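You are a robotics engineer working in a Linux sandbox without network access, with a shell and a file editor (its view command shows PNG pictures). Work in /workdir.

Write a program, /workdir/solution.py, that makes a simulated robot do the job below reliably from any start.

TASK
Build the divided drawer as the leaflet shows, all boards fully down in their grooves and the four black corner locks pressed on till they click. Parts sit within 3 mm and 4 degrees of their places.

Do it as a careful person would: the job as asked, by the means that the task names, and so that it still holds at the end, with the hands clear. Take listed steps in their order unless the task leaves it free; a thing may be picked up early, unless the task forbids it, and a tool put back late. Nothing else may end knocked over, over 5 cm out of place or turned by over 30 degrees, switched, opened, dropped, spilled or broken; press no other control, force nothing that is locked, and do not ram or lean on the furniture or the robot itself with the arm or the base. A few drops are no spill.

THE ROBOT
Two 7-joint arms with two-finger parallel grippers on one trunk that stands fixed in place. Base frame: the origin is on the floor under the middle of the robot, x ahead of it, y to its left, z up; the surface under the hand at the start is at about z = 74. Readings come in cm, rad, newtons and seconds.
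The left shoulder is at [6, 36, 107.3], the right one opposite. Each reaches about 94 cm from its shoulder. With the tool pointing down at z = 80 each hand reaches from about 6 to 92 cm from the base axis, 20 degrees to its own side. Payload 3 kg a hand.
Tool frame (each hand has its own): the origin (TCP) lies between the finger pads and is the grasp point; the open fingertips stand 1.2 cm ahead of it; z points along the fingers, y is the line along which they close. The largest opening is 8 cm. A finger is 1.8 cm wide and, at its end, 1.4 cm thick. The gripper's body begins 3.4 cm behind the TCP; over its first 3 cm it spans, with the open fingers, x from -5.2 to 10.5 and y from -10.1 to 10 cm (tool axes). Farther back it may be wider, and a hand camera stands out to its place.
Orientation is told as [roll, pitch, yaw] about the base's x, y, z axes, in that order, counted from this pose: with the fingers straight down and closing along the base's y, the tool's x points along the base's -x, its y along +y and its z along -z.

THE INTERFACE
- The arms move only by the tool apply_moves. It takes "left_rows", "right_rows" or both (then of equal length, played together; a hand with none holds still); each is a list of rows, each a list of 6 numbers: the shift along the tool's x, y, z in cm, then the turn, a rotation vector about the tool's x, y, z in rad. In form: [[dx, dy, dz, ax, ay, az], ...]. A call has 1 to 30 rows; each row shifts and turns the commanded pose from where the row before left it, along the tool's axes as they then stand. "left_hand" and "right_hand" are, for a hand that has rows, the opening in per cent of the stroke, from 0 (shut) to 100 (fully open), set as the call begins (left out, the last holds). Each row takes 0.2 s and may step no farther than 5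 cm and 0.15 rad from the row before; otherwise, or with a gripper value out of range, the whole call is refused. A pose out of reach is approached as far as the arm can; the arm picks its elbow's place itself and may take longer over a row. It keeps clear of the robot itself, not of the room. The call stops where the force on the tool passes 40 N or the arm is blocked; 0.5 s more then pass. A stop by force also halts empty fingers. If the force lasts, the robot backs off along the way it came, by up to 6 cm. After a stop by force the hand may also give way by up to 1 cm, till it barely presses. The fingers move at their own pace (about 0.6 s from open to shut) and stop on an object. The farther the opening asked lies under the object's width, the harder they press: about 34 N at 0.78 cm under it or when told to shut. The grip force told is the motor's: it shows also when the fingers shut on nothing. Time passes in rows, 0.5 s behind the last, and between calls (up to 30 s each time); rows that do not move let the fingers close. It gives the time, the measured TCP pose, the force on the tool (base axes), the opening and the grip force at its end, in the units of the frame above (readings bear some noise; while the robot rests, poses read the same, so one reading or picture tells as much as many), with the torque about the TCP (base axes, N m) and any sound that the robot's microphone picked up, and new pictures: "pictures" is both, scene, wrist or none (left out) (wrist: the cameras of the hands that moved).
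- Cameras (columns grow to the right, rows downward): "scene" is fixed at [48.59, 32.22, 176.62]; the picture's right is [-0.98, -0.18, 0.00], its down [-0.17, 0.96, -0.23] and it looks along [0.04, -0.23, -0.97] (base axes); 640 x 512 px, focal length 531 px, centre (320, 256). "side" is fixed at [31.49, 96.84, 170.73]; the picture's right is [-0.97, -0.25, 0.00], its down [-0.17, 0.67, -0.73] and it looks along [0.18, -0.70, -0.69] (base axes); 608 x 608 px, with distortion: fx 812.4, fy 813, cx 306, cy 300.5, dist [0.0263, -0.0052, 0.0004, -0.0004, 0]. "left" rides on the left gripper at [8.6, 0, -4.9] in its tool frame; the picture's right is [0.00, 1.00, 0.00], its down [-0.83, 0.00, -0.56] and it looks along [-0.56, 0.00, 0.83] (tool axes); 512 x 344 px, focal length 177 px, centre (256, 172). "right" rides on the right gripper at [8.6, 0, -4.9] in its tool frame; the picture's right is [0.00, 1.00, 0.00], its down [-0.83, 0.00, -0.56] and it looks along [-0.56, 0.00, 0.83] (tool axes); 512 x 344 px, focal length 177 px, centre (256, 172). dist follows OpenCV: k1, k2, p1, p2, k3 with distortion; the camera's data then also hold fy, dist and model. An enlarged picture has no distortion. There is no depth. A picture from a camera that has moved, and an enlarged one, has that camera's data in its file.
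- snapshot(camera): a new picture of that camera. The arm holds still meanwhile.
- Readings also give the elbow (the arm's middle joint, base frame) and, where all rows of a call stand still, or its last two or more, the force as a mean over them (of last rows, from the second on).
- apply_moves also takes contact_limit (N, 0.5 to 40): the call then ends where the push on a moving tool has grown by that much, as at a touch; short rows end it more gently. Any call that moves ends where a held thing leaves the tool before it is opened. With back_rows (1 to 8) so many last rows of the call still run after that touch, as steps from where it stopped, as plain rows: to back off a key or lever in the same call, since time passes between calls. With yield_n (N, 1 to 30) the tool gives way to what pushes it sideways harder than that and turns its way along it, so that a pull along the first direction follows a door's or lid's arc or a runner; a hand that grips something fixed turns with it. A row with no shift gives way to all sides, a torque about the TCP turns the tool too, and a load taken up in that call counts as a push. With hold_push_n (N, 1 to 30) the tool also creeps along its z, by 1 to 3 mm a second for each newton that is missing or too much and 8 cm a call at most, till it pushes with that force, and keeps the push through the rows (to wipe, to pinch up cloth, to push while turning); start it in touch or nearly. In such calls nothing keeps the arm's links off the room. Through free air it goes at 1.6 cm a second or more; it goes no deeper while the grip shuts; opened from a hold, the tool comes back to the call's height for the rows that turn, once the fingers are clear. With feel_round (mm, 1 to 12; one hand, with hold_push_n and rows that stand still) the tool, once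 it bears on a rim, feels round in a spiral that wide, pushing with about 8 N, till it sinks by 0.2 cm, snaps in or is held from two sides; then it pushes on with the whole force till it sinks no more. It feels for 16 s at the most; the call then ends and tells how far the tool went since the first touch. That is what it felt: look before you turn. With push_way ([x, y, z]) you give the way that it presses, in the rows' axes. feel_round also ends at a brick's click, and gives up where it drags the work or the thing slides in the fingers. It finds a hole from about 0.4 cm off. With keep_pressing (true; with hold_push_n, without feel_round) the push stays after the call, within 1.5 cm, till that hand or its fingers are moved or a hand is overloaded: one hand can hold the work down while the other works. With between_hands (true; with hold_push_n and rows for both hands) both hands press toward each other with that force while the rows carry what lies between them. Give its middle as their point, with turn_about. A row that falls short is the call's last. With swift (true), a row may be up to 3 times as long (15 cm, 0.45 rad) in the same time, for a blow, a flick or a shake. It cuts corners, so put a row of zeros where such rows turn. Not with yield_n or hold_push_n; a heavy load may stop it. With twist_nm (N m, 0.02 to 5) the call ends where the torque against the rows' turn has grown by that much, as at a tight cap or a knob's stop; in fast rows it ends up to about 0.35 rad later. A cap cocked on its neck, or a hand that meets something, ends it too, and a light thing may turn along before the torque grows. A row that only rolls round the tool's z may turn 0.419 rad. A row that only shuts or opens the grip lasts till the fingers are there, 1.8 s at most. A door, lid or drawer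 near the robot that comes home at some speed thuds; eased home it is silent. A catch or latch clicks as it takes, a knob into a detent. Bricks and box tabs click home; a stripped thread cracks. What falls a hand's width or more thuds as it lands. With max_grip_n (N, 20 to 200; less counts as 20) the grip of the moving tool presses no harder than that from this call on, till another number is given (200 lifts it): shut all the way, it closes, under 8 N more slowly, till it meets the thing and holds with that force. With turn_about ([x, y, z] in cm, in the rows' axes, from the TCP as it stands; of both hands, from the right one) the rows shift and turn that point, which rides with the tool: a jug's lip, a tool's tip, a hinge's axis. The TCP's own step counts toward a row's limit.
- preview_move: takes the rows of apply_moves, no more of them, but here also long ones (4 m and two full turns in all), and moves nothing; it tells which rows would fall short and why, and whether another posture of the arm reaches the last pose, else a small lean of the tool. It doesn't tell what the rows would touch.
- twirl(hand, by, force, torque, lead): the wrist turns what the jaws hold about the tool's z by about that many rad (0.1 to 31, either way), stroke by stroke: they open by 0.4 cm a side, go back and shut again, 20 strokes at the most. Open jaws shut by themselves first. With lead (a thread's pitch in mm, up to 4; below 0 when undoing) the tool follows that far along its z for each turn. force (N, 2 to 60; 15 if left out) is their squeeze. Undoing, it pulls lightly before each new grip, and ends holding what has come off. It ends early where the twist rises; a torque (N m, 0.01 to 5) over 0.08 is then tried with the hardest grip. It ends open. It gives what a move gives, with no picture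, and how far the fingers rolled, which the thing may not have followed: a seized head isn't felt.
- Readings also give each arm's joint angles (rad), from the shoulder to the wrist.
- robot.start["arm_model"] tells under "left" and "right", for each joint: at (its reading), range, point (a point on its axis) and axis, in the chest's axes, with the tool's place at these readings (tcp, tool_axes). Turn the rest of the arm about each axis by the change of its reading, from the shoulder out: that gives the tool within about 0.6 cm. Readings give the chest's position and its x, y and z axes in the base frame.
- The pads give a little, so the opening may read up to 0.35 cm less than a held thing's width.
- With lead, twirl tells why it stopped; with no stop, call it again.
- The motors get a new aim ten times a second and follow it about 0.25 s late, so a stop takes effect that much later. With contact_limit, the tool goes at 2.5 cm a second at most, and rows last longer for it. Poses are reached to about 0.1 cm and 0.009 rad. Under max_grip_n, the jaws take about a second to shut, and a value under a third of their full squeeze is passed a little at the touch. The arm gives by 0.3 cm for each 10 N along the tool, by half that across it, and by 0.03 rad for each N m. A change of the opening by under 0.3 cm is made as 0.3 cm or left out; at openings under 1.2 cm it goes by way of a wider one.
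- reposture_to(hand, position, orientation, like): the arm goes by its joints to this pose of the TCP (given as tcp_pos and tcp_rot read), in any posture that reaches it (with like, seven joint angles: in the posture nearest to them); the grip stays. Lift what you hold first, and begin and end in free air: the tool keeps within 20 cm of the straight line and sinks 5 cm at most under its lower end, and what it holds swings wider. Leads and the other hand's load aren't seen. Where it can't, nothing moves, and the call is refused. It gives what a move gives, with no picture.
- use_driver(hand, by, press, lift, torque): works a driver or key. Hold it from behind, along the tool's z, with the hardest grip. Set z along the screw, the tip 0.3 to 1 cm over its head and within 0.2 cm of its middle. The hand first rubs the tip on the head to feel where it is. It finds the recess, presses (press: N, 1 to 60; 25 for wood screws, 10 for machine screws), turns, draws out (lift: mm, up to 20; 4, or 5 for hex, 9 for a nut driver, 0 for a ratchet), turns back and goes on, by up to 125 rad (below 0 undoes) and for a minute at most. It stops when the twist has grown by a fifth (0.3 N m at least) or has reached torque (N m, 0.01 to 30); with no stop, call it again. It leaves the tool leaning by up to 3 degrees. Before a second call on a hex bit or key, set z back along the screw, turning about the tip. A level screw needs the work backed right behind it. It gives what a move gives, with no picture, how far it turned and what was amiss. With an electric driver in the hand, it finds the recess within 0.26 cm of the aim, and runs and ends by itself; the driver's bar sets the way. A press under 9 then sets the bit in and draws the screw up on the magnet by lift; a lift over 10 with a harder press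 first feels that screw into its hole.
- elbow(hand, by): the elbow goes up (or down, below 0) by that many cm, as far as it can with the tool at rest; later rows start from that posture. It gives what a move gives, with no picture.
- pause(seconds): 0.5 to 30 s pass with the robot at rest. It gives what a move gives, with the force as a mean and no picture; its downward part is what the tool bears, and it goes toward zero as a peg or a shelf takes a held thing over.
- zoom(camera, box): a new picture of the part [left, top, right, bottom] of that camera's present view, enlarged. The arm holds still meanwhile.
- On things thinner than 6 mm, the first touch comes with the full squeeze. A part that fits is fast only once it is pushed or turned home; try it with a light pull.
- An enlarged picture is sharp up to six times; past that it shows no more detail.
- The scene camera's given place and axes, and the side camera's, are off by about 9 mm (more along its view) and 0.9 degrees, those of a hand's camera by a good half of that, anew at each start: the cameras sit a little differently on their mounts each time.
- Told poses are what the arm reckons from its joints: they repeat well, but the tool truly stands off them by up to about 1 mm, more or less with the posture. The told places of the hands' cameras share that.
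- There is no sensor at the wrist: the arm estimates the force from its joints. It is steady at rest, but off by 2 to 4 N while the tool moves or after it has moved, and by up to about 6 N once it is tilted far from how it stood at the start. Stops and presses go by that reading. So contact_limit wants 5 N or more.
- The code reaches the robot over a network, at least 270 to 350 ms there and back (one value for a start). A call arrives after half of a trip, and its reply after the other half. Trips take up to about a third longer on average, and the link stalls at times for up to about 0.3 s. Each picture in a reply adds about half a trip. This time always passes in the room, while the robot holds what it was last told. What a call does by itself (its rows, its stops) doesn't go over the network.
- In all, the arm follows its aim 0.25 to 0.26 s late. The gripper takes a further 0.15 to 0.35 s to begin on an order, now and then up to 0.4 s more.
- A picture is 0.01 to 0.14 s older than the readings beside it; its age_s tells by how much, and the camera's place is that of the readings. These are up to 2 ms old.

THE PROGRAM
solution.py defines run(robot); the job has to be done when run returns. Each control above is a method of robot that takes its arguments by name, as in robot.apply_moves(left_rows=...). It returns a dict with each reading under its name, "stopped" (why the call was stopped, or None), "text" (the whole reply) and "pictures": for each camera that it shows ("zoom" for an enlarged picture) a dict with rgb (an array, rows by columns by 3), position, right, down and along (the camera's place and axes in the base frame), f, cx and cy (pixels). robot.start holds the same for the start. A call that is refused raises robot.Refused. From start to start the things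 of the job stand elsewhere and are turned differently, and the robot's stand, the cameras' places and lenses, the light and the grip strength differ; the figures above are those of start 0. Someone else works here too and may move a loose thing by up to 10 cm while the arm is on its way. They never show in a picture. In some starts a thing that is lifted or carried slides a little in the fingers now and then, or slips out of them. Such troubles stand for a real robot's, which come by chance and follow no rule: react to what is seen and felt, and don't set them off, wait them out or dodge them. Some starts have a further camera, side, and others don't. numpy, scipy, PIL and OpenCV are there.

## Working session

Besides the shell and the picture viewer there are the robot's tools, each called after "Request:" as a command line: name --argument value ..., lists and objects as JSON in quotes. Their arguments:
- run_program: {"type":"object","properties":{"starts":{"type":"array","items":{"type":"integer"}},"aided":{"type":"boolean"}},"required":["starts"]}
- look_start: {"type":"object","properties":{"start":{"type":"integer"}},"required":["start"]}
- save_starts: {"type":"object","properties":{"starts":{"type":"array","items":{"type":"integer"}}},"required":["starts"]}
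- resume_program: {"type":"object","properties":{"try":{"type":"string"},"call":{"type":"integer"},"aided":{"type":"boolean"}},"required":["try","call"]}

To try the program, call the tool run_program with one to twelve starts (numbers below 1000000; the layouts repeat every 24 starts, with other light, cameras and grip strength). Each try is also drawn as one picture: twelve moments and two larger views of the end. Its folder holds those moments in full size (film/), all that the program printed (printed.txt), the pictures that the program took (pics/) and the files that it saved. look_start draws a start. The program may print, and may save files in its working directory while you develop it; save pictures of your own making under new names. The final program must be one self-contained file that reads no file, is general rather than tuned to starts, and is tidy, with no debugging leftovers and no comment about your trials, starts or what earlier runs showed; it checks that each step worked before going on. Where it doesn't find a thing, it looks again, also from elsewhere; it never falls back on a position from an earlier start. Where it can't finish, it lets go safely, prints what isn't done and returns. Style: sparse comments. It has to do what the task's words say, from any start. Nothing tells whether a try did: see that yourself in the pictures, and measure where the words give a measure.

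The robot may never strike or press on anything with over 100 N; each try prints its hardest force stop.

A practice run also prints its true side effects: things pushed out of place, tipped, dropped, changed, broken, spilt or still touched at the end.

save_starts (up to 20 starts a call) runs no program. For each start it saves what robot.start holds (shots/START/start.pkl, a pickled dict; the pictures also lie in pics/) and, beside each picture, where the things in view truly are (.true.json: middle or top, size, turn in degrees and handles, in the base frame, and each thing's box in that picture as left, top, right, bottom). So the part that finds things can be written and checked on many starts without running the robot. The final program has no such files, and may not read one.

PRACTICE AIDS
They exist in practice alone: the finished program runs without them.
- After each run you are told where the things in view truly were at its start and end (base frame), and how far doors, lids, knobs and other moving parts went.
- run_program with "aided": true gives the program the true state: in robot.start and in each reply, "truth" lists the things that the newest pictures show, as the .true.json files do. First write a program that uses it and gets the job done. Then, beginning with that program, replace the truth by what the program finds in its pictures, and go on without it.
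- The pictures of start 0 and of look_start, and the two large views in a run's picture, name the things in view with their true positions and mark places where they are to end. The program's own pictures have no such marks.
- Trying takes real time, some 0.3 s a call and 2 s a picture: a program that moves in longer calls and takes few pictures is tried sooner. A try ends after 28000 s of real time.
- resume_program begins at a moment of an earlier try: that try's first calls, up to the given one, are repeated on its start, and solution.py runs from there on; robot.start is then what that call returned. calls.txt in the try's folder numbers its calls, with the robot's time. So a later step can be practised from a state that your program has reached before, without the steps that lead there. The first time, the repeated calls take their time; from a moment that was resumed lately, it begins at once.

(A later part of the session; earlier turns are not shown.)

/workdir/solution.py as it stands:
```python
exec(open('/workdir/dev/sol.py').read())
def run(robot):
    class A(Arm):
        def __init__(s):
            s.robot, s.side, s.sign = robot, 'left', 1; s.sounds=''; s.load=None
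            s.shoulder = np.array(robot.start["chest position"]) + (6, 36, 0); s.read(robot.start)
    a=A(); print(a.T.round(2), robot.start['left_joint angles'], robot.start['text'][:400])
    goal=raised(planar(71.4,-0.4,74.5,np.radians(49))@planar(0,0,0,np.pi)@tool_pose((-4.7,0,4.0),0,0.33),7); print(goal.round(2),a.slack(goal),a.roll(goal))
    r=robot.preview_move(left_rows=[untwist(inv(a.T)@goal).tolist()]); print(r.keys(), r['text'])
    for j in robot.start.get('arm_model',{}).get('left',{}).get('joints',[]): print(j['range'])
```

```bash
cd /workdir; ls; wc -l src/*; cat dev/build.sh; ls runs | tail -20
```

```text
__pycache__
dev
dump.py
pics
runs
shots
solution.py
src
start0
   79 src/a_geom.py
  167 src/b_shapes.py
  339 src/c_vision.py
  131 src/d_arm.py
  264 src/e_bench.py
  261 src/f_boards.py
  287 src/g_locks.py
   31 src/h_run.py
 1559 total
#!/bin/bash
cd /workdir; cat src/*.py > dev/sol.py; cat src/*.py ${1:+dev/$1} > solution.py; python3 -m py_compile solution.py && wc -l solution.py
014_start3
014_start8
015_start0
016_start1
016_start3
016_start5
016_start7
017_start1
017_start3
017_start5
017_start7
018_start1
018_start11
018_start12
018_start17
018_start20
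018_start22
018_start4
018_start8
019_start11
```

```bash
cd /workdir; cat src/a_geom.py src/b_shapes.py src/c_vision.py
```

```text
"""Builds the divided drawer: front, back, long dividers, short dividers, corner locks.

Lengths are in cm. Poses are 4x4 matrices in the robot's base frame. The drawer's own frame lies on
the table under the middle of its inside, with x from the front to the back.
"""
import itertools
from collections import Counter

import cv2
import numpy as np
from scipy import ndimage
from scipy.spatial.transform import Rotation

UP = np.array([0.0, 0.0, 1.0])


class Trouble(Exception):
    """A step could not be done."""


# ---------------------------------------------------------------- poses

def pose(rot=None, pos=(0, 0, 0)):
    T = np.eye(4)
    if rot is not None:
        T[:3, :3] = rot
    T[:3, 3] = pos
    return T


def turn(vector):
    return cv2.Rodrigues(np.array(vector, float))[0]


def planar(x, y, z=0.0, yaw=0.0):
    return pose(turn([0, 0, yaw]), (x, y, z))


def twist(v):
    return pose(turn(v[3:]), v[:3])


def untwist(T):
    return np.r_[T[:3, 3], Rotation.from_matrix(T[:3, :3]).as_rotvec()]


def inv(T):
    return pose(T[:3, :3].T, -T[:3, :3].T @ T[:3, 3])


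def apply(T, points):
    return np.asarray(points, float) @ T[:3, :3].T + T[:3, 3]


def shifted(T, by):
    return pose(T[:3, :3], T[:3, 3] + by)


def raised(T, height):
    return shifted(T, UP * height)


def heading(T):
    return np.arctan2(T[1, 0], T[0, 0])


def levelled(T, z):
    return planar(T[0, 3], T[1, 3], z, heading(T))


def wrap(angle):
    return (angle + np.pi) % (2 * np.pi) - np.pi


def tool_pose(pos, yaw=0.0, tilt=0.0):
    """Fingers down, turned by yaw; a positive tilt raises the camera."""
    return pose(turn([0, 0, yaw]) @ turn([0, tilt, 0]) @ np.diag([-1.0, 1.0, -1.0]), pos)


# ---------------------------------------------------------------- shapes of the parts

class Shape:
    """Sharp edges, for finding a thing in pictures, and boxes that fill it."""

    def __init__(self, edges=(), boxes=()):
        self.edges = np.array(edges, float).reshape(-1, 2, 3)
        self.boxes = np.sort(np.array(boxes, float).reshape(-1, 2, 3), axis=1)
        self._samples = self._skin = None

    def __add__(self, other):
        return Shape(np.r_[self.edges, other.edges], np.r_[self.boxes, other.boxes])

    def at(self, T):
        return Shape(apply(T, self.edges), apply(T, self.boxes))

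    def samples(self):
        """Points along the edges, their directions and their edges' numbers."""
        if self._samples is None:
            span = self.edges[:, 1] - self.edges[:, 0]
            length = np.linalg.norm(span, axis=1)
            count = np.maximum(1, (length / 0.1).astype(int))
            ids = np.repeat(np.arange(len(count)), count)
            along = np.concatenate([(np.arange(n) + 0.5) / n for n in count])
            inner = (np.minimum(along, 1 - along) * length[ids] > 0.1) | (abs(along - 0.5) < 0.26)
            ids, along = ids[inner], along[inner]
            self._samples = self.edges[ids, 0] + span[ids] * along[:, None], span[ids] / length[ids, None], ids
        return self._samples

    def skin(self):
        """Points all over the boxes' faces."""
        if self._skin is None:
            faces = []
            for low, high in self.boxes:
                pitch = 0.8 if (high - low).min() < 5 else 1.3
                grid = np.array(list(itertools.product(*(np.linspace(a, b, int((b - a) / pitch) + 2) for a, b in zip(low, high)))))
                faces.append(grid[((grid == low) | (grid == high)).any(1)])
            self._skin = np.concatenate(faces)
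        return self._skin


def outline(corners, z):
    return [[(*a, z), (*b, z)] for a, b in zip(corners, corners[1:] + corners[:1])]


def uprights(corners, z0, z1):
    return [[(*c, z0), (*c, z1)] for c in corners]


def block(x0, x1, y0, y1, z0, z1):
    corners = [(x0, y0), (x1, y0), (x1, y1), (x0, y1)]
    return Shape(outline(corners, z1) + uprights(corners, z0, z1), [[(x0, y0, z0), (x1, y1, z1)]])


def grooved(x0, x1, plain, face, z0, z1, grooves):
    """An upright board along x, with grooves (middle, width, mouth, foot, depth) in its face at y = face."""
    inward = np.sign(plain - face)
    top, lips, boxes, start = [(x0, plain), (x0, face)], [], [], x0
    for middle, width, mouth, foot, depth in sorted(grooves):
        y = face + inward * depth
        top += [(middle - mouth / 2, face), (middle - foot / 2, y), (middle + foot / 2, y), (middle + mouth / 2, face)]
        lips += [(middle - width / 2, face), (middle + width / 2, face)]
        boxes += [[(start, plain, z0), (middle - width / 2, face, z1)],
                  [(middle - width, plain, z0), (middle + width, y, z1)]]
        start = middle + width / 2
    top += [(x1, face), (x1, plain)]
    boxes.append([(start, plain, z0), (x1, face, z1)])
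    ends = [(x0, plain), (x0, face), (x1, face), (x1, plain)]
    return Shape(outline(top, z1) + uprights(lips, z0 + 0.3, z1 - 0.4) + uprights(ends, z0 + 0.3, z1), boxes)


TABLE = 74.0
FLOOR, RIM, STUD_TOP = 0.8, 6.2, 6.9
CROSSINGS, LANES = (-5.6, 0.0, 5.6), (-6.6, 0.0, 6.6)
STUDS = ((11.8, 14.05), (11.8, -14.05), (-10.8, 13.8), (-10.8, -13.8))
LOCK_RADIUS, LOCK_HEIGHT = 1.1, 1.25


def narrow_grooves(places):
    return [(x, 0.7, 0.94, 0.94, 0.4) for x in places]


def base_shape():
    shape = Shape([[(x, -13.2, FLOOR), (x, 13.2, FLOOR)] for x in (-11.2, 13.6)],
                  [[(-11.2, -13.2, 0), (13.6, 13.2, FLOOR)]])
    for s in (-1, 1):
        shape += grooved(-11.2, 13.6, s * 14.4, s * 13.2, 0, RIM, narrow_grooves(CROSSINGS) + [(11.8, 1.3, 1.54, 1.54, 0.4)])
        stops = (-11.2, -5.95, -5.25, -0.35, 0.35, 5.25, 5.95, 11.15, 12.45, 13.6)
        shape += Shape([[(a, s * 13.2, FLOOR), (b, s * 13.2, FLOOR)] for a, b in zip(stops[::2], stops[1::2])])
        y = s * 13.8
        tail = [(-11.2, y - 0.25), (-12.1, y - 0.55), (-12.1, y + 0.55), (-11.2, y + 0.25)]
        shape += Shape(uprights(tail[1:3], 0.3, RIM - 0.4), [[(-12.1, y - 0.3, 0), (-11.2, y + 0.3, RIM - 0.3)]])
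    return shape + Shape(boxes=[[(x - 0.2, y - 0.2, RIM), (x + 0.2, y + 0.2, STUD_TOP)] for x, y in STUDS])


def long_divider_shape():
    shape = Shape(boxes=[[(-13.5, -0.3, 0), (13.5, 0.3, 2.3)]])
    stops = [-13.5] + [x + d for x in LANES for d in (-0.35, 0.35)] + [13.5]
    for a, b in zip(stops[::2], stops[1::2]):
        left, right = a + 0.12 * (a > -13), b - 0.12 * (b < 13)
        shape += Shape(outline([(left, -0.3), (right, -0.3), (right, 0.3), (left, 0.3)], 4.6)
                       + uprights([(a, -0.3), (b, -0.3), (b, 0.3), (a, 0.3)], 2.3, 4.3),
                       [[(a, -0.3, 0), (b, 0.3, 4.6)]])
    return shape


class Kind:
    """A sort of part. Its frame lies at the middle of its foot, with x along it."""

    def __init__(self, name, size, shape, holds=(), reversible=False):
        self.name, self.shape, self.holds, self.reversible = name, shape, holds, reversible
        self.length, self.thickness, self.height = size


BASE = base_shape()
FRONT = Kind("front", (31.2, 1.8, 6.2), grooved(
    -15.6, 15.6, 0.9, -0.9, 0, 6.2, narrow_grooves(LANES) + [(x, 0.6, 0.6, 1.25, 0.95) for x in (-13.8, 13.8)])
    + Shape(boxes=[[(-0.9, 0.9, 2.2), (0.9, 2.8, 4.0)]]), (4.9, -3.3, -4.9))
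BACK = Kind("back", (27.0, 1.2, 5.4), grooved(-13.5, 13.5, -0.6, 0.6, 0, 5.4, narrow_grooves(LANES)),
            (4.9, -3.3, -4.9))
LONG = Kind("long divider", (27.0, 0.6, 4.6), long_divider_shape(), (4.7, -2.8, -4.7), True)
SHORT = Kind("short divider", (23.0, 0.6, 4.6), block(-11.5, 11.5, -0.3, 0.3, 0, 4.6), (3.3, 2.0, -2.8), True)

SEATS = ([(FRONT, planar(-12.1, 0, 0, np.pi / 2)), (BACK, planar(11.8, 0, FLOOR, np.pi / 2))]
         + [(LONG, planar(x, 0, FLOOR, np.pi / 2)) for x in CROSSINGS] + [(SHORT, planar(0, y, FLOOR)) for y in LANES])

SHELF = 0.5
HOLDERS = ((((FRONT, 5.85), (BACK, 1.15), (LONG, -2.55), (LONG, -5.95)), 10.9, 8.1),
           (((LONG, 5.25), (SHORT, 1.75), (SHORT, -1.75), (SHORT, -5.25)), 9.4, 7.45))


def holder_shape(slots, half_x, half_y):
    shape = block(-half_x, half_x, -half_y, half_y, 0, SHELF)
    stops = [-half_y] + sorted(y + s * (kind.thickness / 2 + 0.05) for kind, y in slots for s in (-1, 1)) + [half_y]
    for s in (-1, 1):
        for a, b in zip(stops[::2], stops[1::2]):
            comb = block(s * (half_x - 1.8), s * half_x, a, b, SHELF, 1.9)
            shape += Shape(comb.edges[:4], comb.boxes)
    return shape


def lock_shape():
    ring = [(LOCK_RADIUS * np.cos(a), LOCK_RADIUS * np.sin(a)) for a in np.arange(16) * np.pi / 8]
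    return Shape(outline(ring, LOCK_HEIGHT) + outline(ring, 0.16),
                 [[(-x * 0.97, -y * 0.97, 0), (x * 0.97, y * 0.97, LOCK_HEIGHT)] for x, y in ring[1:4]])


def leaflet_shape():
    corners = [(-9.6, -21, 0.7), (-9.6, 21, 0.7), (5.25, 21, 26.4), (5.25, -21, 26.4)]
    return Shape(list(zip(corners, corners[1:] + corners[:1])),
                 [[(-9.6 + 0.578 * z, -21, z), (9.6, 21, z + 1.2)] for z in np.arange(0, 26, 1.2)])


PALM = Shape(boxes=[[(-2.1, -10.2, -6.5), (2.1, 10.2, -3.4)], [(-2.8, -10.2, -14.5), (2.8, 10.2, -6.5)],
                    [(-5.2, -1.6, -8.6), (-2.1, 1.6, -4.2)], [(7.4, -1.5, -8.2), (10.6, 1.5, -4.6)],
                    [(2.8, -1.0, -10.3), (7.6, 1.0, -6.8)], [(-4.6, -4.6, -22.0), (4.6, 4.6, -9.5)]])
LOCK = Kind("corner lock", (2 * LOCK_RADIUS, 2 * LOCK_RADIUS, LOCK_HEIGHT), lock_shape())
LEAFLET = leaflet_shape()


def fingers(gap, margin=0.0):
    parts = ((0.9, 0, 1.4, -0.9, 1.2), (1.0, 0, 2.1, -2.0, -0.9), (1.1, 0.2, 2.8, -3.4, -2.0))
    boxes = Shape(boxes=[[(-x, s * (gap / 2 + inner), z0), (x, s * (gap / 2 + outer), z1)]
                         for x, inner, outer, z0, z1 in parts for s in (-1, 1)]).boxes
    return Shape(boxes=boxes + [[-margin], [margin]])


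# ---------------------------------------------------------------- fitting shapes to pictures

SLANTS = 12


class Lens:
    """How a camera truly sits against its told place, and how well shapes agree with its pictures then."""

    def __init__(self, shift, angle):
        self.T = np.eye(4)
        self.home = np.eye(4)
        self.sigma = np.repeat([shift, angle], 3)
        self.quality = None


class Body:
    """A shape at a pose; sigma tells how far each of its six freedoms may lie from where it began."""

    def __init__(self, shape, T, sigma=None):
        self.shape, self.T, self.home = shape, T.copy(), T.copy()
        self.sigma = None if sigma is None else np.array(sigma, float)


class View:
    def __init__(self, picture, lens, blockers=(), camera=None):
        self.rgb = np.asarray(picture["rgb"])
        self.f, self.cx, self.cy = picture["f"], picture["cx"] - 0.5, picture["cy"] - 0.5
        if picture.get("dist") is not None:
            K = np.array([[self.f, 0, self.cx], [0, picture.get("fy", self.f), self.cy], [0, 0, 1]])
            plain = np.array([[self.f, 0, self.cx], [0, self.f, self.cy], [0, 0, 1]])
            self.rgb = cv2.undistort(self.rgb, K, np.array(picture["dist"], float), None, plain)
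        self.height, self.width = self.rgb.shape[:2]
        self.tone = cv2.GaussianBlur(np.log(self.rgb.astype(np.float32) + 40), (0, 0), 0.7)
        axes = np.array([picture["right"], picture["down"], picture["along"]]).T
        self.told = pose(Rotation.from_matrix(axes).as_matrix(), picture["position"])
        self.lens, self.blockers, self.camera = lens, list(blockers), camera
        self._distances = None

    @property
    def T(self):
        return self.told @ self.lens.T

    def project(self, points):
        q = apply(inv(self.T), points)
        depth = np.maximum(q[..., 2:], 1e-3)
        return q[..., :2] / depth * self.f + (self.cx, self.cy), q

    def shows(self, points, border=3):
        uv, q = self.project(points)
        return ((q[..., 2] > 1) & (uv[..., 0] > border) & (uv[..., 0] < self.width - 1 - border)
                & (uv[..., 1] > border) & (uv[..., 1] < self.height - 1 - border))

    def onto(self, uv, z):
        """Where the rays through these pixels meet the level z."""
        uv = np.asarray(uv, float)
        rays = np.concatenate([(uv - (self.cx, self.cy)) / self.f, np.ones(uv.shape[:-1] + (1,))], -1) @ self.T[:3, :3].T
        return self.T[:3, 3] + rays * ((z - self.T[2, 3]) / rays[..., 2:])

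    def sample(self, uv, image=None):
        uv = np.asarray(uv, np.float32)
        flat = uv.reshape(-1, 2)
        grid = np.pad(flat, ((0, -len(flat) % 1024), (0, 0))).reshape(-1, 1024, 2)
        out = cv2.remap(self.tone if image is None else image, grid, None, cv2.INTER_LINEAR, borderMode=cv2.BORDER_REPLICATE)
        return out.reshape(grid.shape[0] * 1024, -1)[:len(flat)].reshape(uv.shape[:-1] + (-1,))

    def bare(self, points, bodies):
        """Tells for each point whether its pixel is in the picture and clear of the bodies' outlines."""
        mask = np.ones((self.height, self.width), np.uint8)
        for body in [*bodies, *self.blockers]:
            for box in body.shape.boxes:
                uv, q = self.project(apply(body.T, list(itertools.product(*box.T))))
                if q[:, 2].min() > 0.3:
                    cv2.fillConvexPoly(mask, cv2.convexHull(np.int32(uv.round())), 0)
        return self.shows(points, 1) & (self.sample(self.project(points)[0], mask)[..., 0] > 0)

    def nearness(self, radius):
        """For each slant and pixel: how near an edge of that slant lies, less what clutter would give."""
        if self._distances is None:
            grey = self.tone.mean(2, keepdims=True)
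            layers = np.concatenate([grey, 1.7 * (self.tone - grey)], 2)
            gx, gy = (cv2.Sobel(layers, cv2.CV_32F, k, 1 - k, scale=0.125) for k in (1, 0))
            xx, xy, yy = (gx * gx).sum(2), (gx * gy).sum(2), (gy * gy).sum(2)
            strength = np.sqrt(np.hypot(xx - yy, 2 * xy))
            slant = np.arctan2(2 * xy, xx - yy) / 2
            pixels = np.stack(np.meshgrid(np.arange(self.width), np.arange(self.height)), -1)
            across = np.stack([np.cos(slant), np.sin(slant)], -1)
            ridge = strength > max(0.025, 3 * np.median(strength))
            for side in (-1, 1):
                ridge &= strength >= self.sample(pixels + side * across, strength)[..., 0]
            blanks = [~ridge | (abs(wrap(2 * slant - 2 * np.pi * k / SLANTS)) > 6.0 / SLANTS) for k in range(SLANTS)]
            self._distances = np.float16([cv2.distanceTransform(np.uint8(b), cv2.DIST_L2, 3).clip(0, 200) for b in blanks])
        near = np.maximum(0, 1 - (np.float32(self._distances) / radius) ** 2)
        near -= 0.7 * near.mean(0)
        near[:, (0, -1), :] = near[:, :, (0, -1)] = 0
        return near


def snapshot(robot, camera, lens, blockers=()):
    return View(robot.snapshot(camera=camera)["pictures"][camera], lens, blockers, camera)


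def zoom(robot, view, points, most):
    """An enlarged picture of a present view that holds the points."""
    size = np.array([view.width, view.height])
    uv = np.clip(view.project(np.reshape(points, (-1, 3)))[0], 0, size)
    extent = size * np.clip((np.ptp(uv, axis=0) / size).max(), 1 / most, 1)
    corner = np.clip((uv.min(0) + uv.max(0) - extent) / 2, 0, size - extent)
    reply = robot.zoom(camera=view.camera, box=[*corner.tolist(), *(corner + extent).tolist()])
    return View(reply["pictures"]["zoom"], view.lens, view.blockers)


def hidden(points, eye, bodies):
    covered = np.zeros(len(points), bool)
    for body in bodies:
        if not len(body.shape.boxes) or not len(points):
            continue
        back = inv(body.T)
        p = apply(back, points).astype(np.float32)
        ray = apply(back, eye).astype(np.float32) - p
        ray[abs(ray) < 1e-6] = 1e-6
        boxes = (body.shape.boxes + [[0.02], [-0.02]]).astype(np.float32)
        enter, leave = np.float32(0), np.float32(1)
        for k in range(3):
            a, b = ((boxes[None, :, side, k] - p[:, k, None]) / ray[:, k, None] for side in (0, 1))
            enter, leave = np.maximum(enter, np.minimum(a, b)), np.minimum(leave, np.maximum(a, b))
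        covered |= (enter < leave).any(1)
    return covered


class Marks:
    """The points on a body's edges that a view shows."""

    def __init__(self, view, body, others=(), spacing=5.0):
        self.view, self.body = view, body
        points, along, ids = body.shape.samples()
        world = apply(body.T, points)
        keep = np.flatnonzero(view.shows(world))
        if len(keep):
            uv = view.project(world[keep])[0]
            step = np.r_[0, np.minimum(np.linalg.norm(np.diff(uv, axis=0), axis=1), spacing)]
            cell = np.cumsum(step) // spacing + ids[keep] * 1e6
            first = np.flatnonzero(np.r_[True, np.diff(cell) != 0])
            keep = keep[(first + np.r_[first[1:], len(keep)] - 1) // 2]
            ahead = view.project(apply(body.T, points[keep] + along[keep] * 0.1))[0] - view.project(world[keep])[0]
            length = np.linalg.norm(np.diff(body.shape.edges, axis=1)[ids[keep], 0], axis=1)
            keep = keep[np.linalg.norm(ahead, axis=1) * length * 10 > 3.5]
            keep = keep[~hidden(world[keep], view.T[:3, 3], [body, *others, *view.blockers])]
        self.points, self.along, self.ids = points[keep], along[keep], ids[keep]

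    def __len__(self):
        return len(self.points)

    def place(self, T=None):
        """Pixels, normals in the picture and camera coordinates."""
        T = self.body.T if T is None else T
        uv, q = self.view.project(apply(T, self.points))
        d = self.view.project(apply(T, self.points + self.along * 0.02))[0] - uv
        d /= np.linalg.norm(d, axis=1, keepdims=True) + 1e-9
        return uv, np.c_[-d[:, 1], d[:, 0]], q

    def profiles(self, reach):
        """Edge strength across each mark, in steps of half a pixel out to reach pixels."""
        uv, normal, _ = self.place()
        offsets = np.arange(-2 * reach - 2, 2 * reach + 3) / 2
        tangent = np.c_[normal[:, 1], -normal[:, 0]]
        line = uv[:, None] + normal[:, None] * offsets[:, None]
        strip = sum(self.view.sample(line + k * tangent[:, None]) for k in (-1.4, 0, 1.4)) / 3
        slope = (strip[:, 3:-1] - strip[:, 1:-3]) + (strip[:, 4:] - strip[:, :-4]) / 2
        grey = slope.mean(2, keepdims=True)
        return np.sqrt(grey[..., 0] ** 2 + 3 * ((slope - grey) ** 2).sum(2)) / 2

    def match(self, reach):
        """Finds the likeliest edge near each mark."""
        uv, self.normal, _ = self.place()
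        self.reach, width = reach, int(np.ceil(reach)) + 1
        strength = self.profiles(width)
        offsets = np.arange(-2 * width + 1, 2 * width) / 2
        before, here, after = strength[:, :-2], strength[:, 1:-1], strength[:, 2:]
        peak = (here >= before) & (here > after) & (here > 0.012) & (abs(offsets) <= reach)
        merit = peak * here / (here + 0.05) * np.exp(-0.5 * (offsets / (0.6 * reach)) ** 2)
        rows, best = np.arange(len(uv)), merit.argmax(1)
        a, b, c = before[rows, best], here[rows, best], after[rows, best]
        offset = offsets[best] + 0.25 * (a - c) / np.minimum(a - 2 * b + c, -1e-9)
        found = merit[rows, best] > 0
        self.weight = found * b / (b + 0.03)
        self.found = uv + self.normal * np.where(found, offset, 0)[:, None]

    def residuals(self):
        uv, _, q = self.place()
        pull = self.view.f / q[:, 2:] * np.c_[self.normal, -(self.normal * q[:, :2]).sum(1) / q[:, 2]]
        own = pull @ (self.view.T[:3, :3].T @ self.body.T[:3, :3])
        return (((uv - self.found) * self.normal).sum(1),
                np.c_[own, np.cross(self.points, own)], -np.c_[pull, np.cross(q, pull)])

    def support(self, within=1.0):
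        """How well each mark lies on an edge, from 0 to 1."""
        self.match(3.0)
        return self.weight * np.exp(-0.5 * (self.residuals()[0] / within) ** 2)


def mark(views, bodies, others=()):
    marks = [Marks(v, b, [o for o in [*bodies, *others] if o is not b]) for v in views for b in bodies]
    return [m for m in marks if len(m)]


def settle(marks, free):
    """Moves the free bodies and lenses so that the marks fall on the edges matched to them."""
    slot = {id(thing): slice(6 * i, 6 * i + 6) for i, thing in enumerate(free)}
    for _ in range(3):
        H, g = np.zeros((6 * len(free),) * 2), np.zeros(6 * len(free))
        for thing in free:
            s = slot[id(thing)]
            H[s, s] += np.diag(thing.sigma ** -2.0)
            g[s] += untwist(inv(thing.home) @ thing.T) / thing.sigma ** 2
        for m in marks:
            r, by_body, by_lens = m.residuals()
            J = np.zeros((len(r), len(g)))
            for thing, part in ((m.body, by_body), (m.view.lens, by_lens)):
                if id(thing) in slot:
                    J[:, slot[id(thing)]] = part
            w = m.weight / (1 + (r / (0.35 * m.reach)) ** 2) ** 2 / (0.3 + 0.05 * np.bincount(m.ids)[m.ids])
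            H += J.T @ (J * w[:, None])
            g += J.T @ (w * r)
        step = -np.linalg.solve(H, g)
        for thing in free:
            thing.T = thing.T @ twist(step[slot[id(thing)]])
    spread = np.sqrt(np.diag(np.linalg.inv(H)))
    for thing in free:
        thing.spread = spread[slot[id(thing)]]


def fit(views, bodies, others=(), lenses=(), reach=(0.3, 0.2, 0.12, 0.06)):
    """Draws bodies and lenses onto the edges within each reach in turn. Returns how well they then agree."""
    marks = []
    for stage, width in enumerate(reach):
        if stage % 2 == 0:
            marks = mark(views, bodies, others)
        if not marks:
            return 0.0
        for m in marks:
            m.match(float(np.clip(width * m.view.f / np.median(m.place()[2][:, 2]), 1.5, 40)))
        settle(marks, [b for b in bodies if b.sigma is not None] + list(lenses))
    return agreement(marks)


def agreement(marks):
    if not marks:
        return 0.0
    support = np.concatenate([m.support(max(0.8, m.view.f / 600)) for m in marks])
    return float(support.sum() / (len(support) + 10))


def span(half, step):
    return np.arange(-round(half / step), round(half / step) + 1) * step


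def search(views, shape, frames, grid, grain, count=1):
    """The likeliest poses of a shape among the frames, each shifted over a grid (x, y, z) in the middle one's axes."""
    points, along, _ = shape.samples()
    level = np.flatnonzero(abs(along[:, 2]) < 0.95)
    level = level[np.linspace(0, len(level) - 1, min(len(level), int(200 / grain ** 0.7))).astype(int)]
    middle = frames[len(frames) // 2]
    shifts = np.array(list(itertools.product(*grid))) @ middle[:3, :3].T
    score = np.zeros((len(frames), len(shifts)), np.float32)
    for view in views:
        back = inv(view.T)
        moves = (shifts @ back[:3, :3].T).astype(np.float32)
        field = view.nearness(max(1.5, 1.3 * grain * view.f / np.linalg.norm(view.T[:3, 3] - middle[:3, 3])))
        for k, T in enumerate(frames):
            seen = back @ T
            p, d = apply(seen, points[level]).astype(np.float32), (along[level] @ seen[:3, :3].T).astype(np.float32)
            depth = np.maximum(p[:, 2] + moves[:, 2:], 0.1)
            x, y = (p[:, 0] + moves[:, :1]) / depth, (p[:, 1] + moves[:, 1:2]) / depth
            slant = np.arctan2(x * d[:, 2] - d[:, 0], d[:, 1] - y * d[:, 2])
            bins = np.rint(slant * (SLANTS / np.pi)).astype(np.int32) % SLANTS
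            u = np.clip(x * view.f + (view.cx + 0.5), 0, view.width - 1).astype(np.int32)
            v = np.clip(y * view.f + (view.cy + 0.5), 0, view.height - 1).astype(np.int32)
            score[k] += field[bins, v, u].mean(1)
    cube = score.reshape([len(frames)] + [len(g) for g in grid])
    peaks = np.argwhere((cube >= ndimage.maximum_filter(cube, 5)).reshape(score.shape))
    peaks = peaks[np.argsort(-score[tuple(peaks.T)])[:count]]
    return [shifted(frames[k], shifts[i]) for k, i in peaks]


def turned(T, half, step):
    return [T @ planar(0, 0, 0, a) for a in span(half, step)]


def home_in(views, shape, T, others=(), within=1.5, depth=0.0):
    """Fits a shape that stands on the table near T. Returns how well it agrees, and its pose."""
    T = search(views, shape, turned(T, 0.07, 0.0175), (span(within, 0.3), span(within, 0.3), span(depth, 0.6)), 0.3)[0]
    body = Body(shape, T, [1, 1, 0.1 + depth, 0.003 + 0.01 * depth, 0.003 + 0.01 * depth, 0.05])
    return fit(views, [body], others, reach=(0.4, 0.3, 0.15, 0.08)), body.T


def locate(views, shape, T, within, angle, others=(), depth=0.0, count=4):
    """Looks for a shape on the table round T. Returns (agreement, pose) pairs, the best first."""
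    grain = 0.8 if max(within) < 20 else 1.2
    rough = search(views, shape, turned(T, angle, grain / 12), (span(within[0], grain), span(within[1], grain), [0]), grain, 12 * count)
    rough = itertools.islice((guess for guess in rough if not overlaps(shape, guess, others)), count)
    return sorted((home_in(views, shape, guess, others, depth=depth) for guess in rough), key=lambda found: -found[0])


def overlaps(shape, T, bodies):
    """Tells whether a shape would stand in good part where one of the bodies stands."""
    for body in bodies:
        low, high = body.shape.boxes[:, 0, :2].min(0), body.shape.boxes[:, 1, :2].max(0)
        p = apply(inv(body.T) @ T, shape.samples()[0][::20])[:, :2]
        if abs(body.T[2, 3] - TABLE) < 1 and ((p > low) & (p < high)).all(1).mean() > 0.25:
            return True
    return False


def calibrate(views, body, lens):
    """Finds how a camera sits, and the body's place with it if that is free, from views of the body."""
    marks = []
    for view in views:
        m = Marks(view, Body(body.shape, home_in([view], body.shape, body.T, within=3.0, depth=1.8)[1]))
        if len(m):
            m.match(2.0)
            m.body, m.reach = body, 100
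            marks.append(m)
    settle(marks, [lens] + [body] * (body.sigma is not None))
    return fit(views, [body], lenses=[lens], reach=(0.5, 0.4, 0.3, 0.2, 0.12, 0.06))


def clearance(points, bodies):
    """The least distance from the points to the bodies; below zero inside one."""
    least = 5.0
    for body in bodies:
        low, high = body.shape.boxes[:, 0], body.shape.boxes[:, 1]
        p = apply(inv(body.T), points)
        p = p[((p > low.min(0) - least) & (p < high.max(0) + least)).all(1)][:, None]
        if len(p):
            out = np.maximum(low - p, p - high)
            least = min(least, (np.linalg.norm(np.maximum(out, 0), axis=2) + np.minimum(out.max(2), 0)).min())
    return least
```

```bash
cd /workdir; cat src/d_arm.py src/e_bench.py
```

```text
# ---------------------------------------------------------------- the arms

class Lost(Trouble):
    """What the hand held has left it."""


class Arm:
    STROKE = 8.0
    STRETCH, WRIST_BACK, WRIST_OFFSET = 71.9, 20.7, 8.8
    ROLL_RANGE = np.radians(164)

    def __init__(self, robot, side):
        self.robot, self.side = robot, side
        self.sign = 1 if side == "left" else -1
        self.shoulder = np.array(robot.start["chest position"]) + (6, 36 * self.sign, 0)
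        self.gate = tool_pose((36, 45 * self.sign, TABLE + 38), 0.4 * self.sign)
        self.rest = tool_pose((12, 69 * self.sign, TABLE + 38), 1.2 * self.sign)
        self.lens, self.parked = Lens(0.6, 0.015), False
        self.load, self.sounds = None, ""
        self.read(robot.start)
        self.eye = View(robot.start["pictures"][side], self.lens)
        self.eye.told = inv(self.T) @ self.eye.told

    def read(self, reply):
        rot = Rotation.from_euler("xyz", reply[self.side + "_tcp_rot"]).as_matrix() @ np.diag([-1.0, 1.0, -1.0])
        self.T = pose(rot, reply[self.side + "_tcp_pos"])
        self.gap = reply[self.side + "_finger_gap"]
        self.force = np.array(reply.get(self.side + "_mean force") or reply[self.side + "_wrist_force"])
        self.sounds += " ".join(line for line in reply.get("text", "").splitlines() if line.startswith("heard"))

    def roll(self, T):
        """The middle of the wrist's range of yaw at this place, and the tool's yaw from it."""
        out = T[:3, 3] - self.WRIST_BACK * T[:3, 2] - self.shoulder
        middle = np.arctan2(out[1], out[0]) - self.sign * np.pi / 4
        return middle, wrap(np.arctan2(-T[0, 1], T[1, 1]) - middle)

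    def slack(self, T):
        """How many cm the arm has to spare at this pose; the wrist's roll counts a cm for five degrees."""
        out = T[:3, 3] - self.WRIST_BACK * T[:3, 2] - self.shoulder
        along = out @ T[:3, 2]
        stretch = np.hypot(along, np.sqrt(max(out @ out - along ** 2, 0)) - self.WRIST_OFFSET)
        return min(self.STRETCH - stretch, stretch - 20, np.degrees(self.ROLL_RANGE - abs(self.roll(T)[1])) / 5)

    def strain(self, *poses):
        least = min(self.slack(T) for T in poses)
        return np.inf if least < 0.25 else 6 * max(0, 1 - least / 5) ** 2

    def between(self, a, b, share):
        yaw_a, yaw_b = sum(self.roll(a)), sum(self.roll(b))
        lean_a, lean_b = turn([0, 0, -yaw_a]) @ a[:3, :3], turn([0, 0, -yaw_b]) @ b[:3, :3]
        lean = lean_a @ turn(share * untwist(pose(lean_a.T @ lean_b))[3:])
        return pose(turn([0, 0, yaw_a + share * (yaw_b - yaw_a)]) @ lean, a[:3, 3] + share * (b[:3, 3] - a[:3, 3]))

    def steps(self, poses, step=4.0):
        path = [poses[0]]
        for a, b in zip(poses, poses[1:]):
            angle = 8 * np.linalg.norm(untwist(inv(a) @ self.between(a, b, 1 / 8))[3:])
            count = int(np.ceil(max(np.linalg.norm(b[:3, 3] - a[:3, 3]) / step, angle / min(0.13, step / 25), 1) - 1e-6))
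            path += [self.between(a, b, (k + 1) / count) for k in range(count)]
        return path

    def rows(self, poses, step):
        path = self.steps([self.T, *poses], step)
        return [untwist(inv(a) @ b).tolist() for a, b in zip(path, path[1:])]

    def move(self, *poses, opening=None, step=4.0, guard=None):
        """Goes through the poses. Returns why it was stopped, if it was."""
        rows = self.rows(poses, step) + [[0.0] * 6] * (2 if poses else 1)
        options = {} if guard is None else {"contact_limit": guard}
        if opening is not None:
            options[self.side + "_hand"] = float(np.clip(100 * opening / self.STROKE, 0, 100))
        for first in range(0, len(rows), 30):
            reply = self.robot.apply_moves(**{self.side + "_rows": rows[first:first + 30]}, **options)
            self.read(reply)
            if self.load is not None and self.gap < self.load.kind.thickness - 0.45 - 0.15 * (self.load.kind is LOCK):
                self.load = None
                raise Lost("it slipped out of the fingers")
            if reply["stopped"]:
                return reply["stopped"]
        return None

    def lower(self, by, step, guard=None):
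        return self.move(raised(self.T, -by), step=step, guard=guard)

    def release(self, opening):
        self.load = None
        for _ in range(3):
            if not self.move(opening=opening) and self.gap > opening - 0.3:
                return
            self.lower(-0.2, 0.2)

    def align(self, goal, held, length, tolerance):
        """Brings a thing that rides with the tool to its place in spite of sticky joints, within (along, across)."""
        ends = [(length / 2, 0, 0), (-length / 2, 0, 0)]
        for attempt in range(10):
            miss = abs(apply(inv(goal @ held) @ self.T @ held, ends) - ends).max(0)
            error = (miss / (*tolerance, 0.25)).max()
            if error < 1 + max(0, attempt - 3) / 6:
                break
            self.move(self.between(self.T, goal, 1.0 if miss.max() > 0.3 else 0.7), step=1.5)
        return error

    def sees(self, T, points):
        """The share of the points that the camera would show, clear of the fingers, with the tool at T."""
        local = apply(inv(T), points)
        return (self.eye.shows(local, 8) & (self.eye.project(local)[0][:, 1] < 0.72 * self.eye.height)).mean()

    def skin(self, opening=None):
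        parts = [PALM.skin(), fingers(self.gap if opening is None else opening).skin()]
        return np.concatenate(parts + ([apply(self.load.T, self.load.kind.shape.skin())] if self.load else []))

    def held(self):
        return [Body(self.load.kind.shape, self.T @ self.load.T)] if self.load else []

    def look(self):
        own = fingers(self.gap, 0.12) + Shape(boxes=[[(-3.0, -10, -9), (3.0, 10, -3.6)]])
        return snapshot(self.robot, self.side, self.lens, [Body(own, self.T)])

    def look_closely(self, points, most):
        view = self.look()
        points = points[view.shows(points, -20)]
        return [view, zoom(self.robot, view, points, most)] if len(points) else [view]


class Load:
    """A part in a hand: its kind, its pose in the tool frame, and the tool's pose where it was taken."""

    def __init__(self, kind, T, origin):
        self.kind, self.T, self.origin = kind, T, origin


# ---------------------------------------------------------------- the work place

class Stand:
    """The drawer or a holder, with the parts in it as (kind, pose in its frame)."""

    def __init__(self, name, bare, parts=()):
        self.name, self.bare, self.parts = name, bare, list(parts)
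        self.T = self.home = self.sigma = None
        self.shape = self.without(None)

    def without(self, part):
        return sum((p[0].shape.at(p[1]) for p in self.parts if p is not part), self.bare)

    def add(self, kind, T):
        self.parts.append((kind, T))
        self.shape = self.without(None)

    def remove(self, part):
        self.parts = [p for p in self.parts if p is not part]
        self.shape = self.without(None)

    def level(self):
        return levelled(self.T, self.T[2, 3])


def corners(body):
    boxes = body.shape.boxes
    return apply(body.T, list(itertools.product(*zip(boxes[:, 0].min(0), boxes[:, 1].max(0)))))


def apart(a, b, points):
    return np.linalg.norm(apply(a, points) - apply(b, points), axis=-1).max()


class Bench:
    CRUISE = TABLE + STUD_TOP + 1.6

    def __init__(self, robot):
        self.robot = robot
        self.arms = [Arm(robot, "left"), Arm(robot, "right")]
        self.lens = Lens(1.0, 0.02)
        self.drawer = Stand("drawer", BASE)
        self.holders = [Stand("holder", holder_shape(*h), [(kind, planar(0, y, SHELF)) for kind, y in h[0]]) for h in HOLDERS]
        self.leaflets, self.locks, self.misses = [], [], []
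        self.table_colour = None

    def stands(self, but=None):
        return [s for s in [self.drawer, *self.holders] if s.T is not None and s is not but]

    def things(self, but=None):
        return self.stands(but) + self.leaflets + [lock for lock in self.locks if lock is not but]

    # moving about

    def route(self, arm, start, goal, skin):
        """A way over the parts and round the leaflets, with the room that it leaves."""
        a, b = (raised(T, max(0, self.CRUISE - apply(T, skin)[:, 2].min())) for T in (start, goal))
        middle = arm.between(a, b, 0.5)
        inward = (arm.shoulder - middle[:3, 3]) * (1, 1, 0)

        def room(poses):
            return min(min(arm.slack(T), clearance(apply(T, skin), self.leaflets)) for T in poses)

        wanted, best = min(2.0, room([a, b]) - 0.2), None
        for pull, rise in ((0, 0), (6, 0), (12, 0), (18, 0), (12, 12)):
            back = pull * inward / np.linalg.norm(inward) + rise * UP
            way = [a, *(shifted(arm.between(a, b, share), back) for share in (0.2, 0.8) if pull), b]
            left = room(arm.steps(way, 3.0))
            if best is None or left > best[0]:
                best = left, way + [goal]
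            if left >= wanted:
                break
        return best

    def travel(self, arm, goal, opening=None):
        self.use(arm)
        for _ in range(3):
            way = self.route(arm, arm.T, goal, arm.skin())[1]
            stopped = arm.move(*way, opening=opening, step=3.0 if arm.load else 4.0)
            if apart(arm.T, goal, np.eye(3) * 10) < 0.8:
                return
            if stopped:
                arm.lower(-3, 1.0)
        raise Trouble(f"the {arm.side} hand doesn't get to its place")

    def park(self, arm):
        if not arm.parked:
            way = self.route(arm, arm.T, arm.gate, arm.skin())[1]
            arm.move(raised(way[0], 3), *way[1:], arm.rest)
            arm.parked = True

    def use(self, arm):
        """Gives this arm the room to work in."""
        for other in self.arms:
            if other is not arm:
                self.park(other)
        if arm.parked:
            arm.parked = False
            arm.move(arm.gate)

    def vantages(self, arm, points, heights, tilts):
        """Tool poses from which the camera shows the points, as (cost, pose), the best first."""
        centre, found = np.mean(points, axis=0), []
        inward = (arm.shoulder - centre) * (1, 1, 0)
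        for yaw, tilt, height, pull in itertools.product(np.arange(18) * np.pi / 9, tilts, heights, range(0, 41, 5)):
            eye = tool_pose((0, 0, 0), yaw, tilt) @ arm.eye.T
            ray = eye[:3, :3] @ (0, -0.3, 1)
            T = tool_pose(centre + ray * height / ray[2] - eye[:3, 3] + pull * inward / np.linalg.norm(inward), yaw, tilt)
            cost = arm.strain(T) + 0.06 * pull + 8 * (1 - arm.sees(T, points))
            if cost < 9:
                found.append((cost, T))
        return sorted(found, key=lambda f: f[0])

    def first_free(self, arm, choices):
        skin = arm.skin()
        for _, T in choices:
            points = apply(T, skin)
            if points[:, 2].min() > self.CRUISE and clearance(points, self.leaflets) > 2.5:
                return T
        return None

    def lookout(self, arm, points, height, yaw, screens=()):
        """A pose near this yaw from which the camera shows the points past the screens, or None."""
        choices = [(cost + 0.2 * abs(sum(arm.roll(T)) - yaw), T) for cost, T in self.vantages(arm, points, [height], (0.1, 0.45))
                   if not hidden(points, (T @ arm.eye.T)[:3, 3], screens).any()]
        return self.first_free(arm, sorted(choices, key=lambda f: f[0]))

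    def overlook(self, arm, points, height=40):
        """A picture of the points from well above, or None if this hand can't get one."""
        T = self.lookout(arm, points, height, sum(arm.roll(arm.T)))
        if T is None:
            return None
        self.travel(arm, T)
        return arm.look()

    def nearest_arms(self, point):
        return sorted(self.arms, key=lambda arm: np.linalg.norm(arm.shoulder - point))

    def clear_scene(self):
        for arm in self.arms:
            self.park(arm)
        return snapshot(self.robot, "scene", self.lens)

    # finding the parts

    def ready(self, arm):
        """Learns how a hand's camera sits, by looking at the drawer from several sides."""
        self.use(arm)
        if arm.lens.quality:
            return []
        for _ in range(2):
            views, points = [], corners(self.drawer)
            for k, quarter in enumerate((0, 1, -1, -2) if arm.sign < 0 else (-1, -2, 0, 1)):
                choices = self.vantages(arm, points, ((30,), (22,))[k % 2], ((0.0, 0.2), (0.35,))[k // 2])
                T = self.first_free(arm, [(cost + 0.3 * abs(arm.roll(T)[1] - (quarter + 0.5) * 1.4), T) for cost, T in choices
                                          if abs(arm.roll(T)[1] - (quarter + 0.5) * 1.4) < 0.6])
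                if T is not None:
                    self.travel(arm, T)
                    views.append(arm.look())
            if len(views) < 2:
                raise Trouble(f"the {arm.side} hand can't look at the drawer")
            guesses = [self.drawer.T]
            if not self.drawer.parts:
                guesses.append(self.drawer.T @ planar(2.4, 0, 0, np.pi))
            results = []
            for guess in guesses:
                arm.lens.T, body = np.eye(4), Body(self.drawer.shape, guess, [3, 3, 0.1, 0.002, 0.002, 0.1])
                results.append((calibrate(views, body, arm.lens), arm.lens.T, body.T))
            quality, arm.lens.T, T = max(results, key=lambda r: r[0])
            singly = [home_in([view], self.drawer.shape, T)[0] for view in views]
            if quality > 0.4 and quality > 0.9 * np.mean(singly):
                arm.lens.quality, self.drawer.T = quality, T
                return views
            arm.lens.T = np.eye(4)
            self.find(self.drawer)
        raise Trouble(f"the {arm.side} camera doesn't show the drawer clearly")

    def wide_views(self):
        """Pictures of the whole table, first by the fixed camera, then by the hands."""
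        yield self.clear_scene()
        for arm in self.arms:
            for x, y in ((58, 10), (55, 45)):
                view = self.overlook(arm, np.array([[x, arm.sign * y, TABLE]]), 48)
                if view is not None:
                    yield view

    def find(self, stand, views=()):
        """Looks for a stand all over the table."""
        others, best = self.stands(stand), (0.45, None)
        for seen in itertools.chain([views] if views else [], ([view] for view in self.wide_views())):
            rough = not all(view.lens.quality for view in seen)
            for view in seen[:3]:
                found = locate([view], stand.shape, planar(62, 0, TABLE), (38, 78), np.pi, others, 3.0 * rough, 6)
                if not rough:
                    found = [home_in(seen, stand.shape, T @ planar(0, 0, 0, a), others) for _, T in found[:2] for a in (0, np.pi)]
                best = max([best, *found], key=lambda f: f[0])
                if best[1] is not None and best[0] > 0.88 * np.mean([v.lens.quality or 0.5 for v in seen]):
                    stand.T = levelled(best[1], TABLE)
                    return
        if best[1] is None:
            raise Trouble(f"the {stand.name} isn't to be seen")
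        stand.T = levelled(best[1], TABLE)

    def find_leaflets(self, views):
        """Finds the stands with white sheets that face the robot."""
        self.leaflets, others = [], self.stands()
        guesses = [T for view in views for _, T in locate([view], LEAFLET, planar(80, 0, TABLE), (40, 80), 1.3, others)]
        for score, T in sorted((home_in(views, LEAFLET, T, others) for T in guesses), key=lambda f: -f[0]):
            sheet = apply(T, [(-9.6 + 0.578 * z, y, z + 0.7) for z in range(2, 25, 3) for y in range(-19, 20, 3)])
            colours = np.concatenate([v.sample(v.project(sheet[v.shows(sheet)])[0], v.rgb) / self.table(v)
                                      for v in views if v.shows(sheet).any()] or [np.zeros((1, 3))])
            room = min(clearance(apply(other.T, other.shape.skin()), [Body(LEAFLET, T)]) for other in others + self.leaflets)
            if score > 0.35 and (colours.min(1) > 1.1).mean() > 0.35 and room > -0.3:
                self.leaflets.append(Body(LEAFLET, T))

    def table(self, view):
        """The table's colour in a picture, taken round the drawer."""
        spots = apply(self.drawer.T, [(x, y, 0) for x in (-20, -18, -16, 15.5, 17) for y in range(-36, 30, 3)])
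        spots = spots[view.shows(spots)]
        spots = spots[~hidden(spots, view.T[:3, 3], self.things() + view.blockers)]
        if len(spots) > 10:
            self.table_colour = np.median(view.sample(view.project(spots)[0], view.rgb), axis=0) + 1.0
        return np.full(3, 140.0) if self.table_colour is None else self.table_colour

    def survey(self):
        for arm in self.arms:
            arm.move(shifted(arm.T, (-8, 0, max(0, TABLE + 38 - arm.T[2, 3]))))
        scene = self.clear_scene()
        self.find(self.drawer, [scene])
        self.find_leaflets([scene])
        views = self.ready(self.nearest_arms(self.drawer.T[:3, 3])[0])
        self.drawer.home = self.drawer.level()
        quality = calibrate([scene], Body(BASE, self.drawer.T), self.lens)
        if quality > 0.35:
            self.lens.quality = quality
            views.insert(0, scene)
        for holder in self.holders:
            self.find(holder, views)
        fit([scene], [Body(s.shape, s.T) for s in self.stands()], lenses=[self.lens], reach=(0.6, 0.4, 0.3, 0.2))
        self.find_leaflets(views)

    def track(self, arm, stand, views):
        """Updates a stand's place from a hand's pictures, or looks for it anew. Tells whether it was about where known."""
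        others, known = self.stands(stand) + arm.held(), stand.T
        score, T = home_in(views, stand.shape, known, others, within=0.6)
        if score < 0.9 * arm.lens.quality:
            for _, guess in locate(views[:1], stand.shape, known, (11, 11), 0.5, others, count=3)[:2]:
                other = home_in(views, stand.shape, guess, others, within=0.6)
                if other[0] > score + 0.04:
                    score, T = other
        if score > 0.6 * arm.lens.quality and apart(T, known, [(10, 0, 0), (-10, 0, 0)]) < 1.0:
            stand.T = T
            return True
        view = self.overlook(arm, corners(stand), 34)
        found = locate([view], stand.shape, known, (14, 14), 0.8, self.stands(stand) + arm.held()) if view else []
        if found and found[0][0] > 0.8 * arm.lens.quality:
            stand.T = found[0][1]
        else:
            self.find(stand)
        if apart(stand.T, known, (0, 0, 0)) > 1.5:
            stand.home = stand.level()
        return False
```

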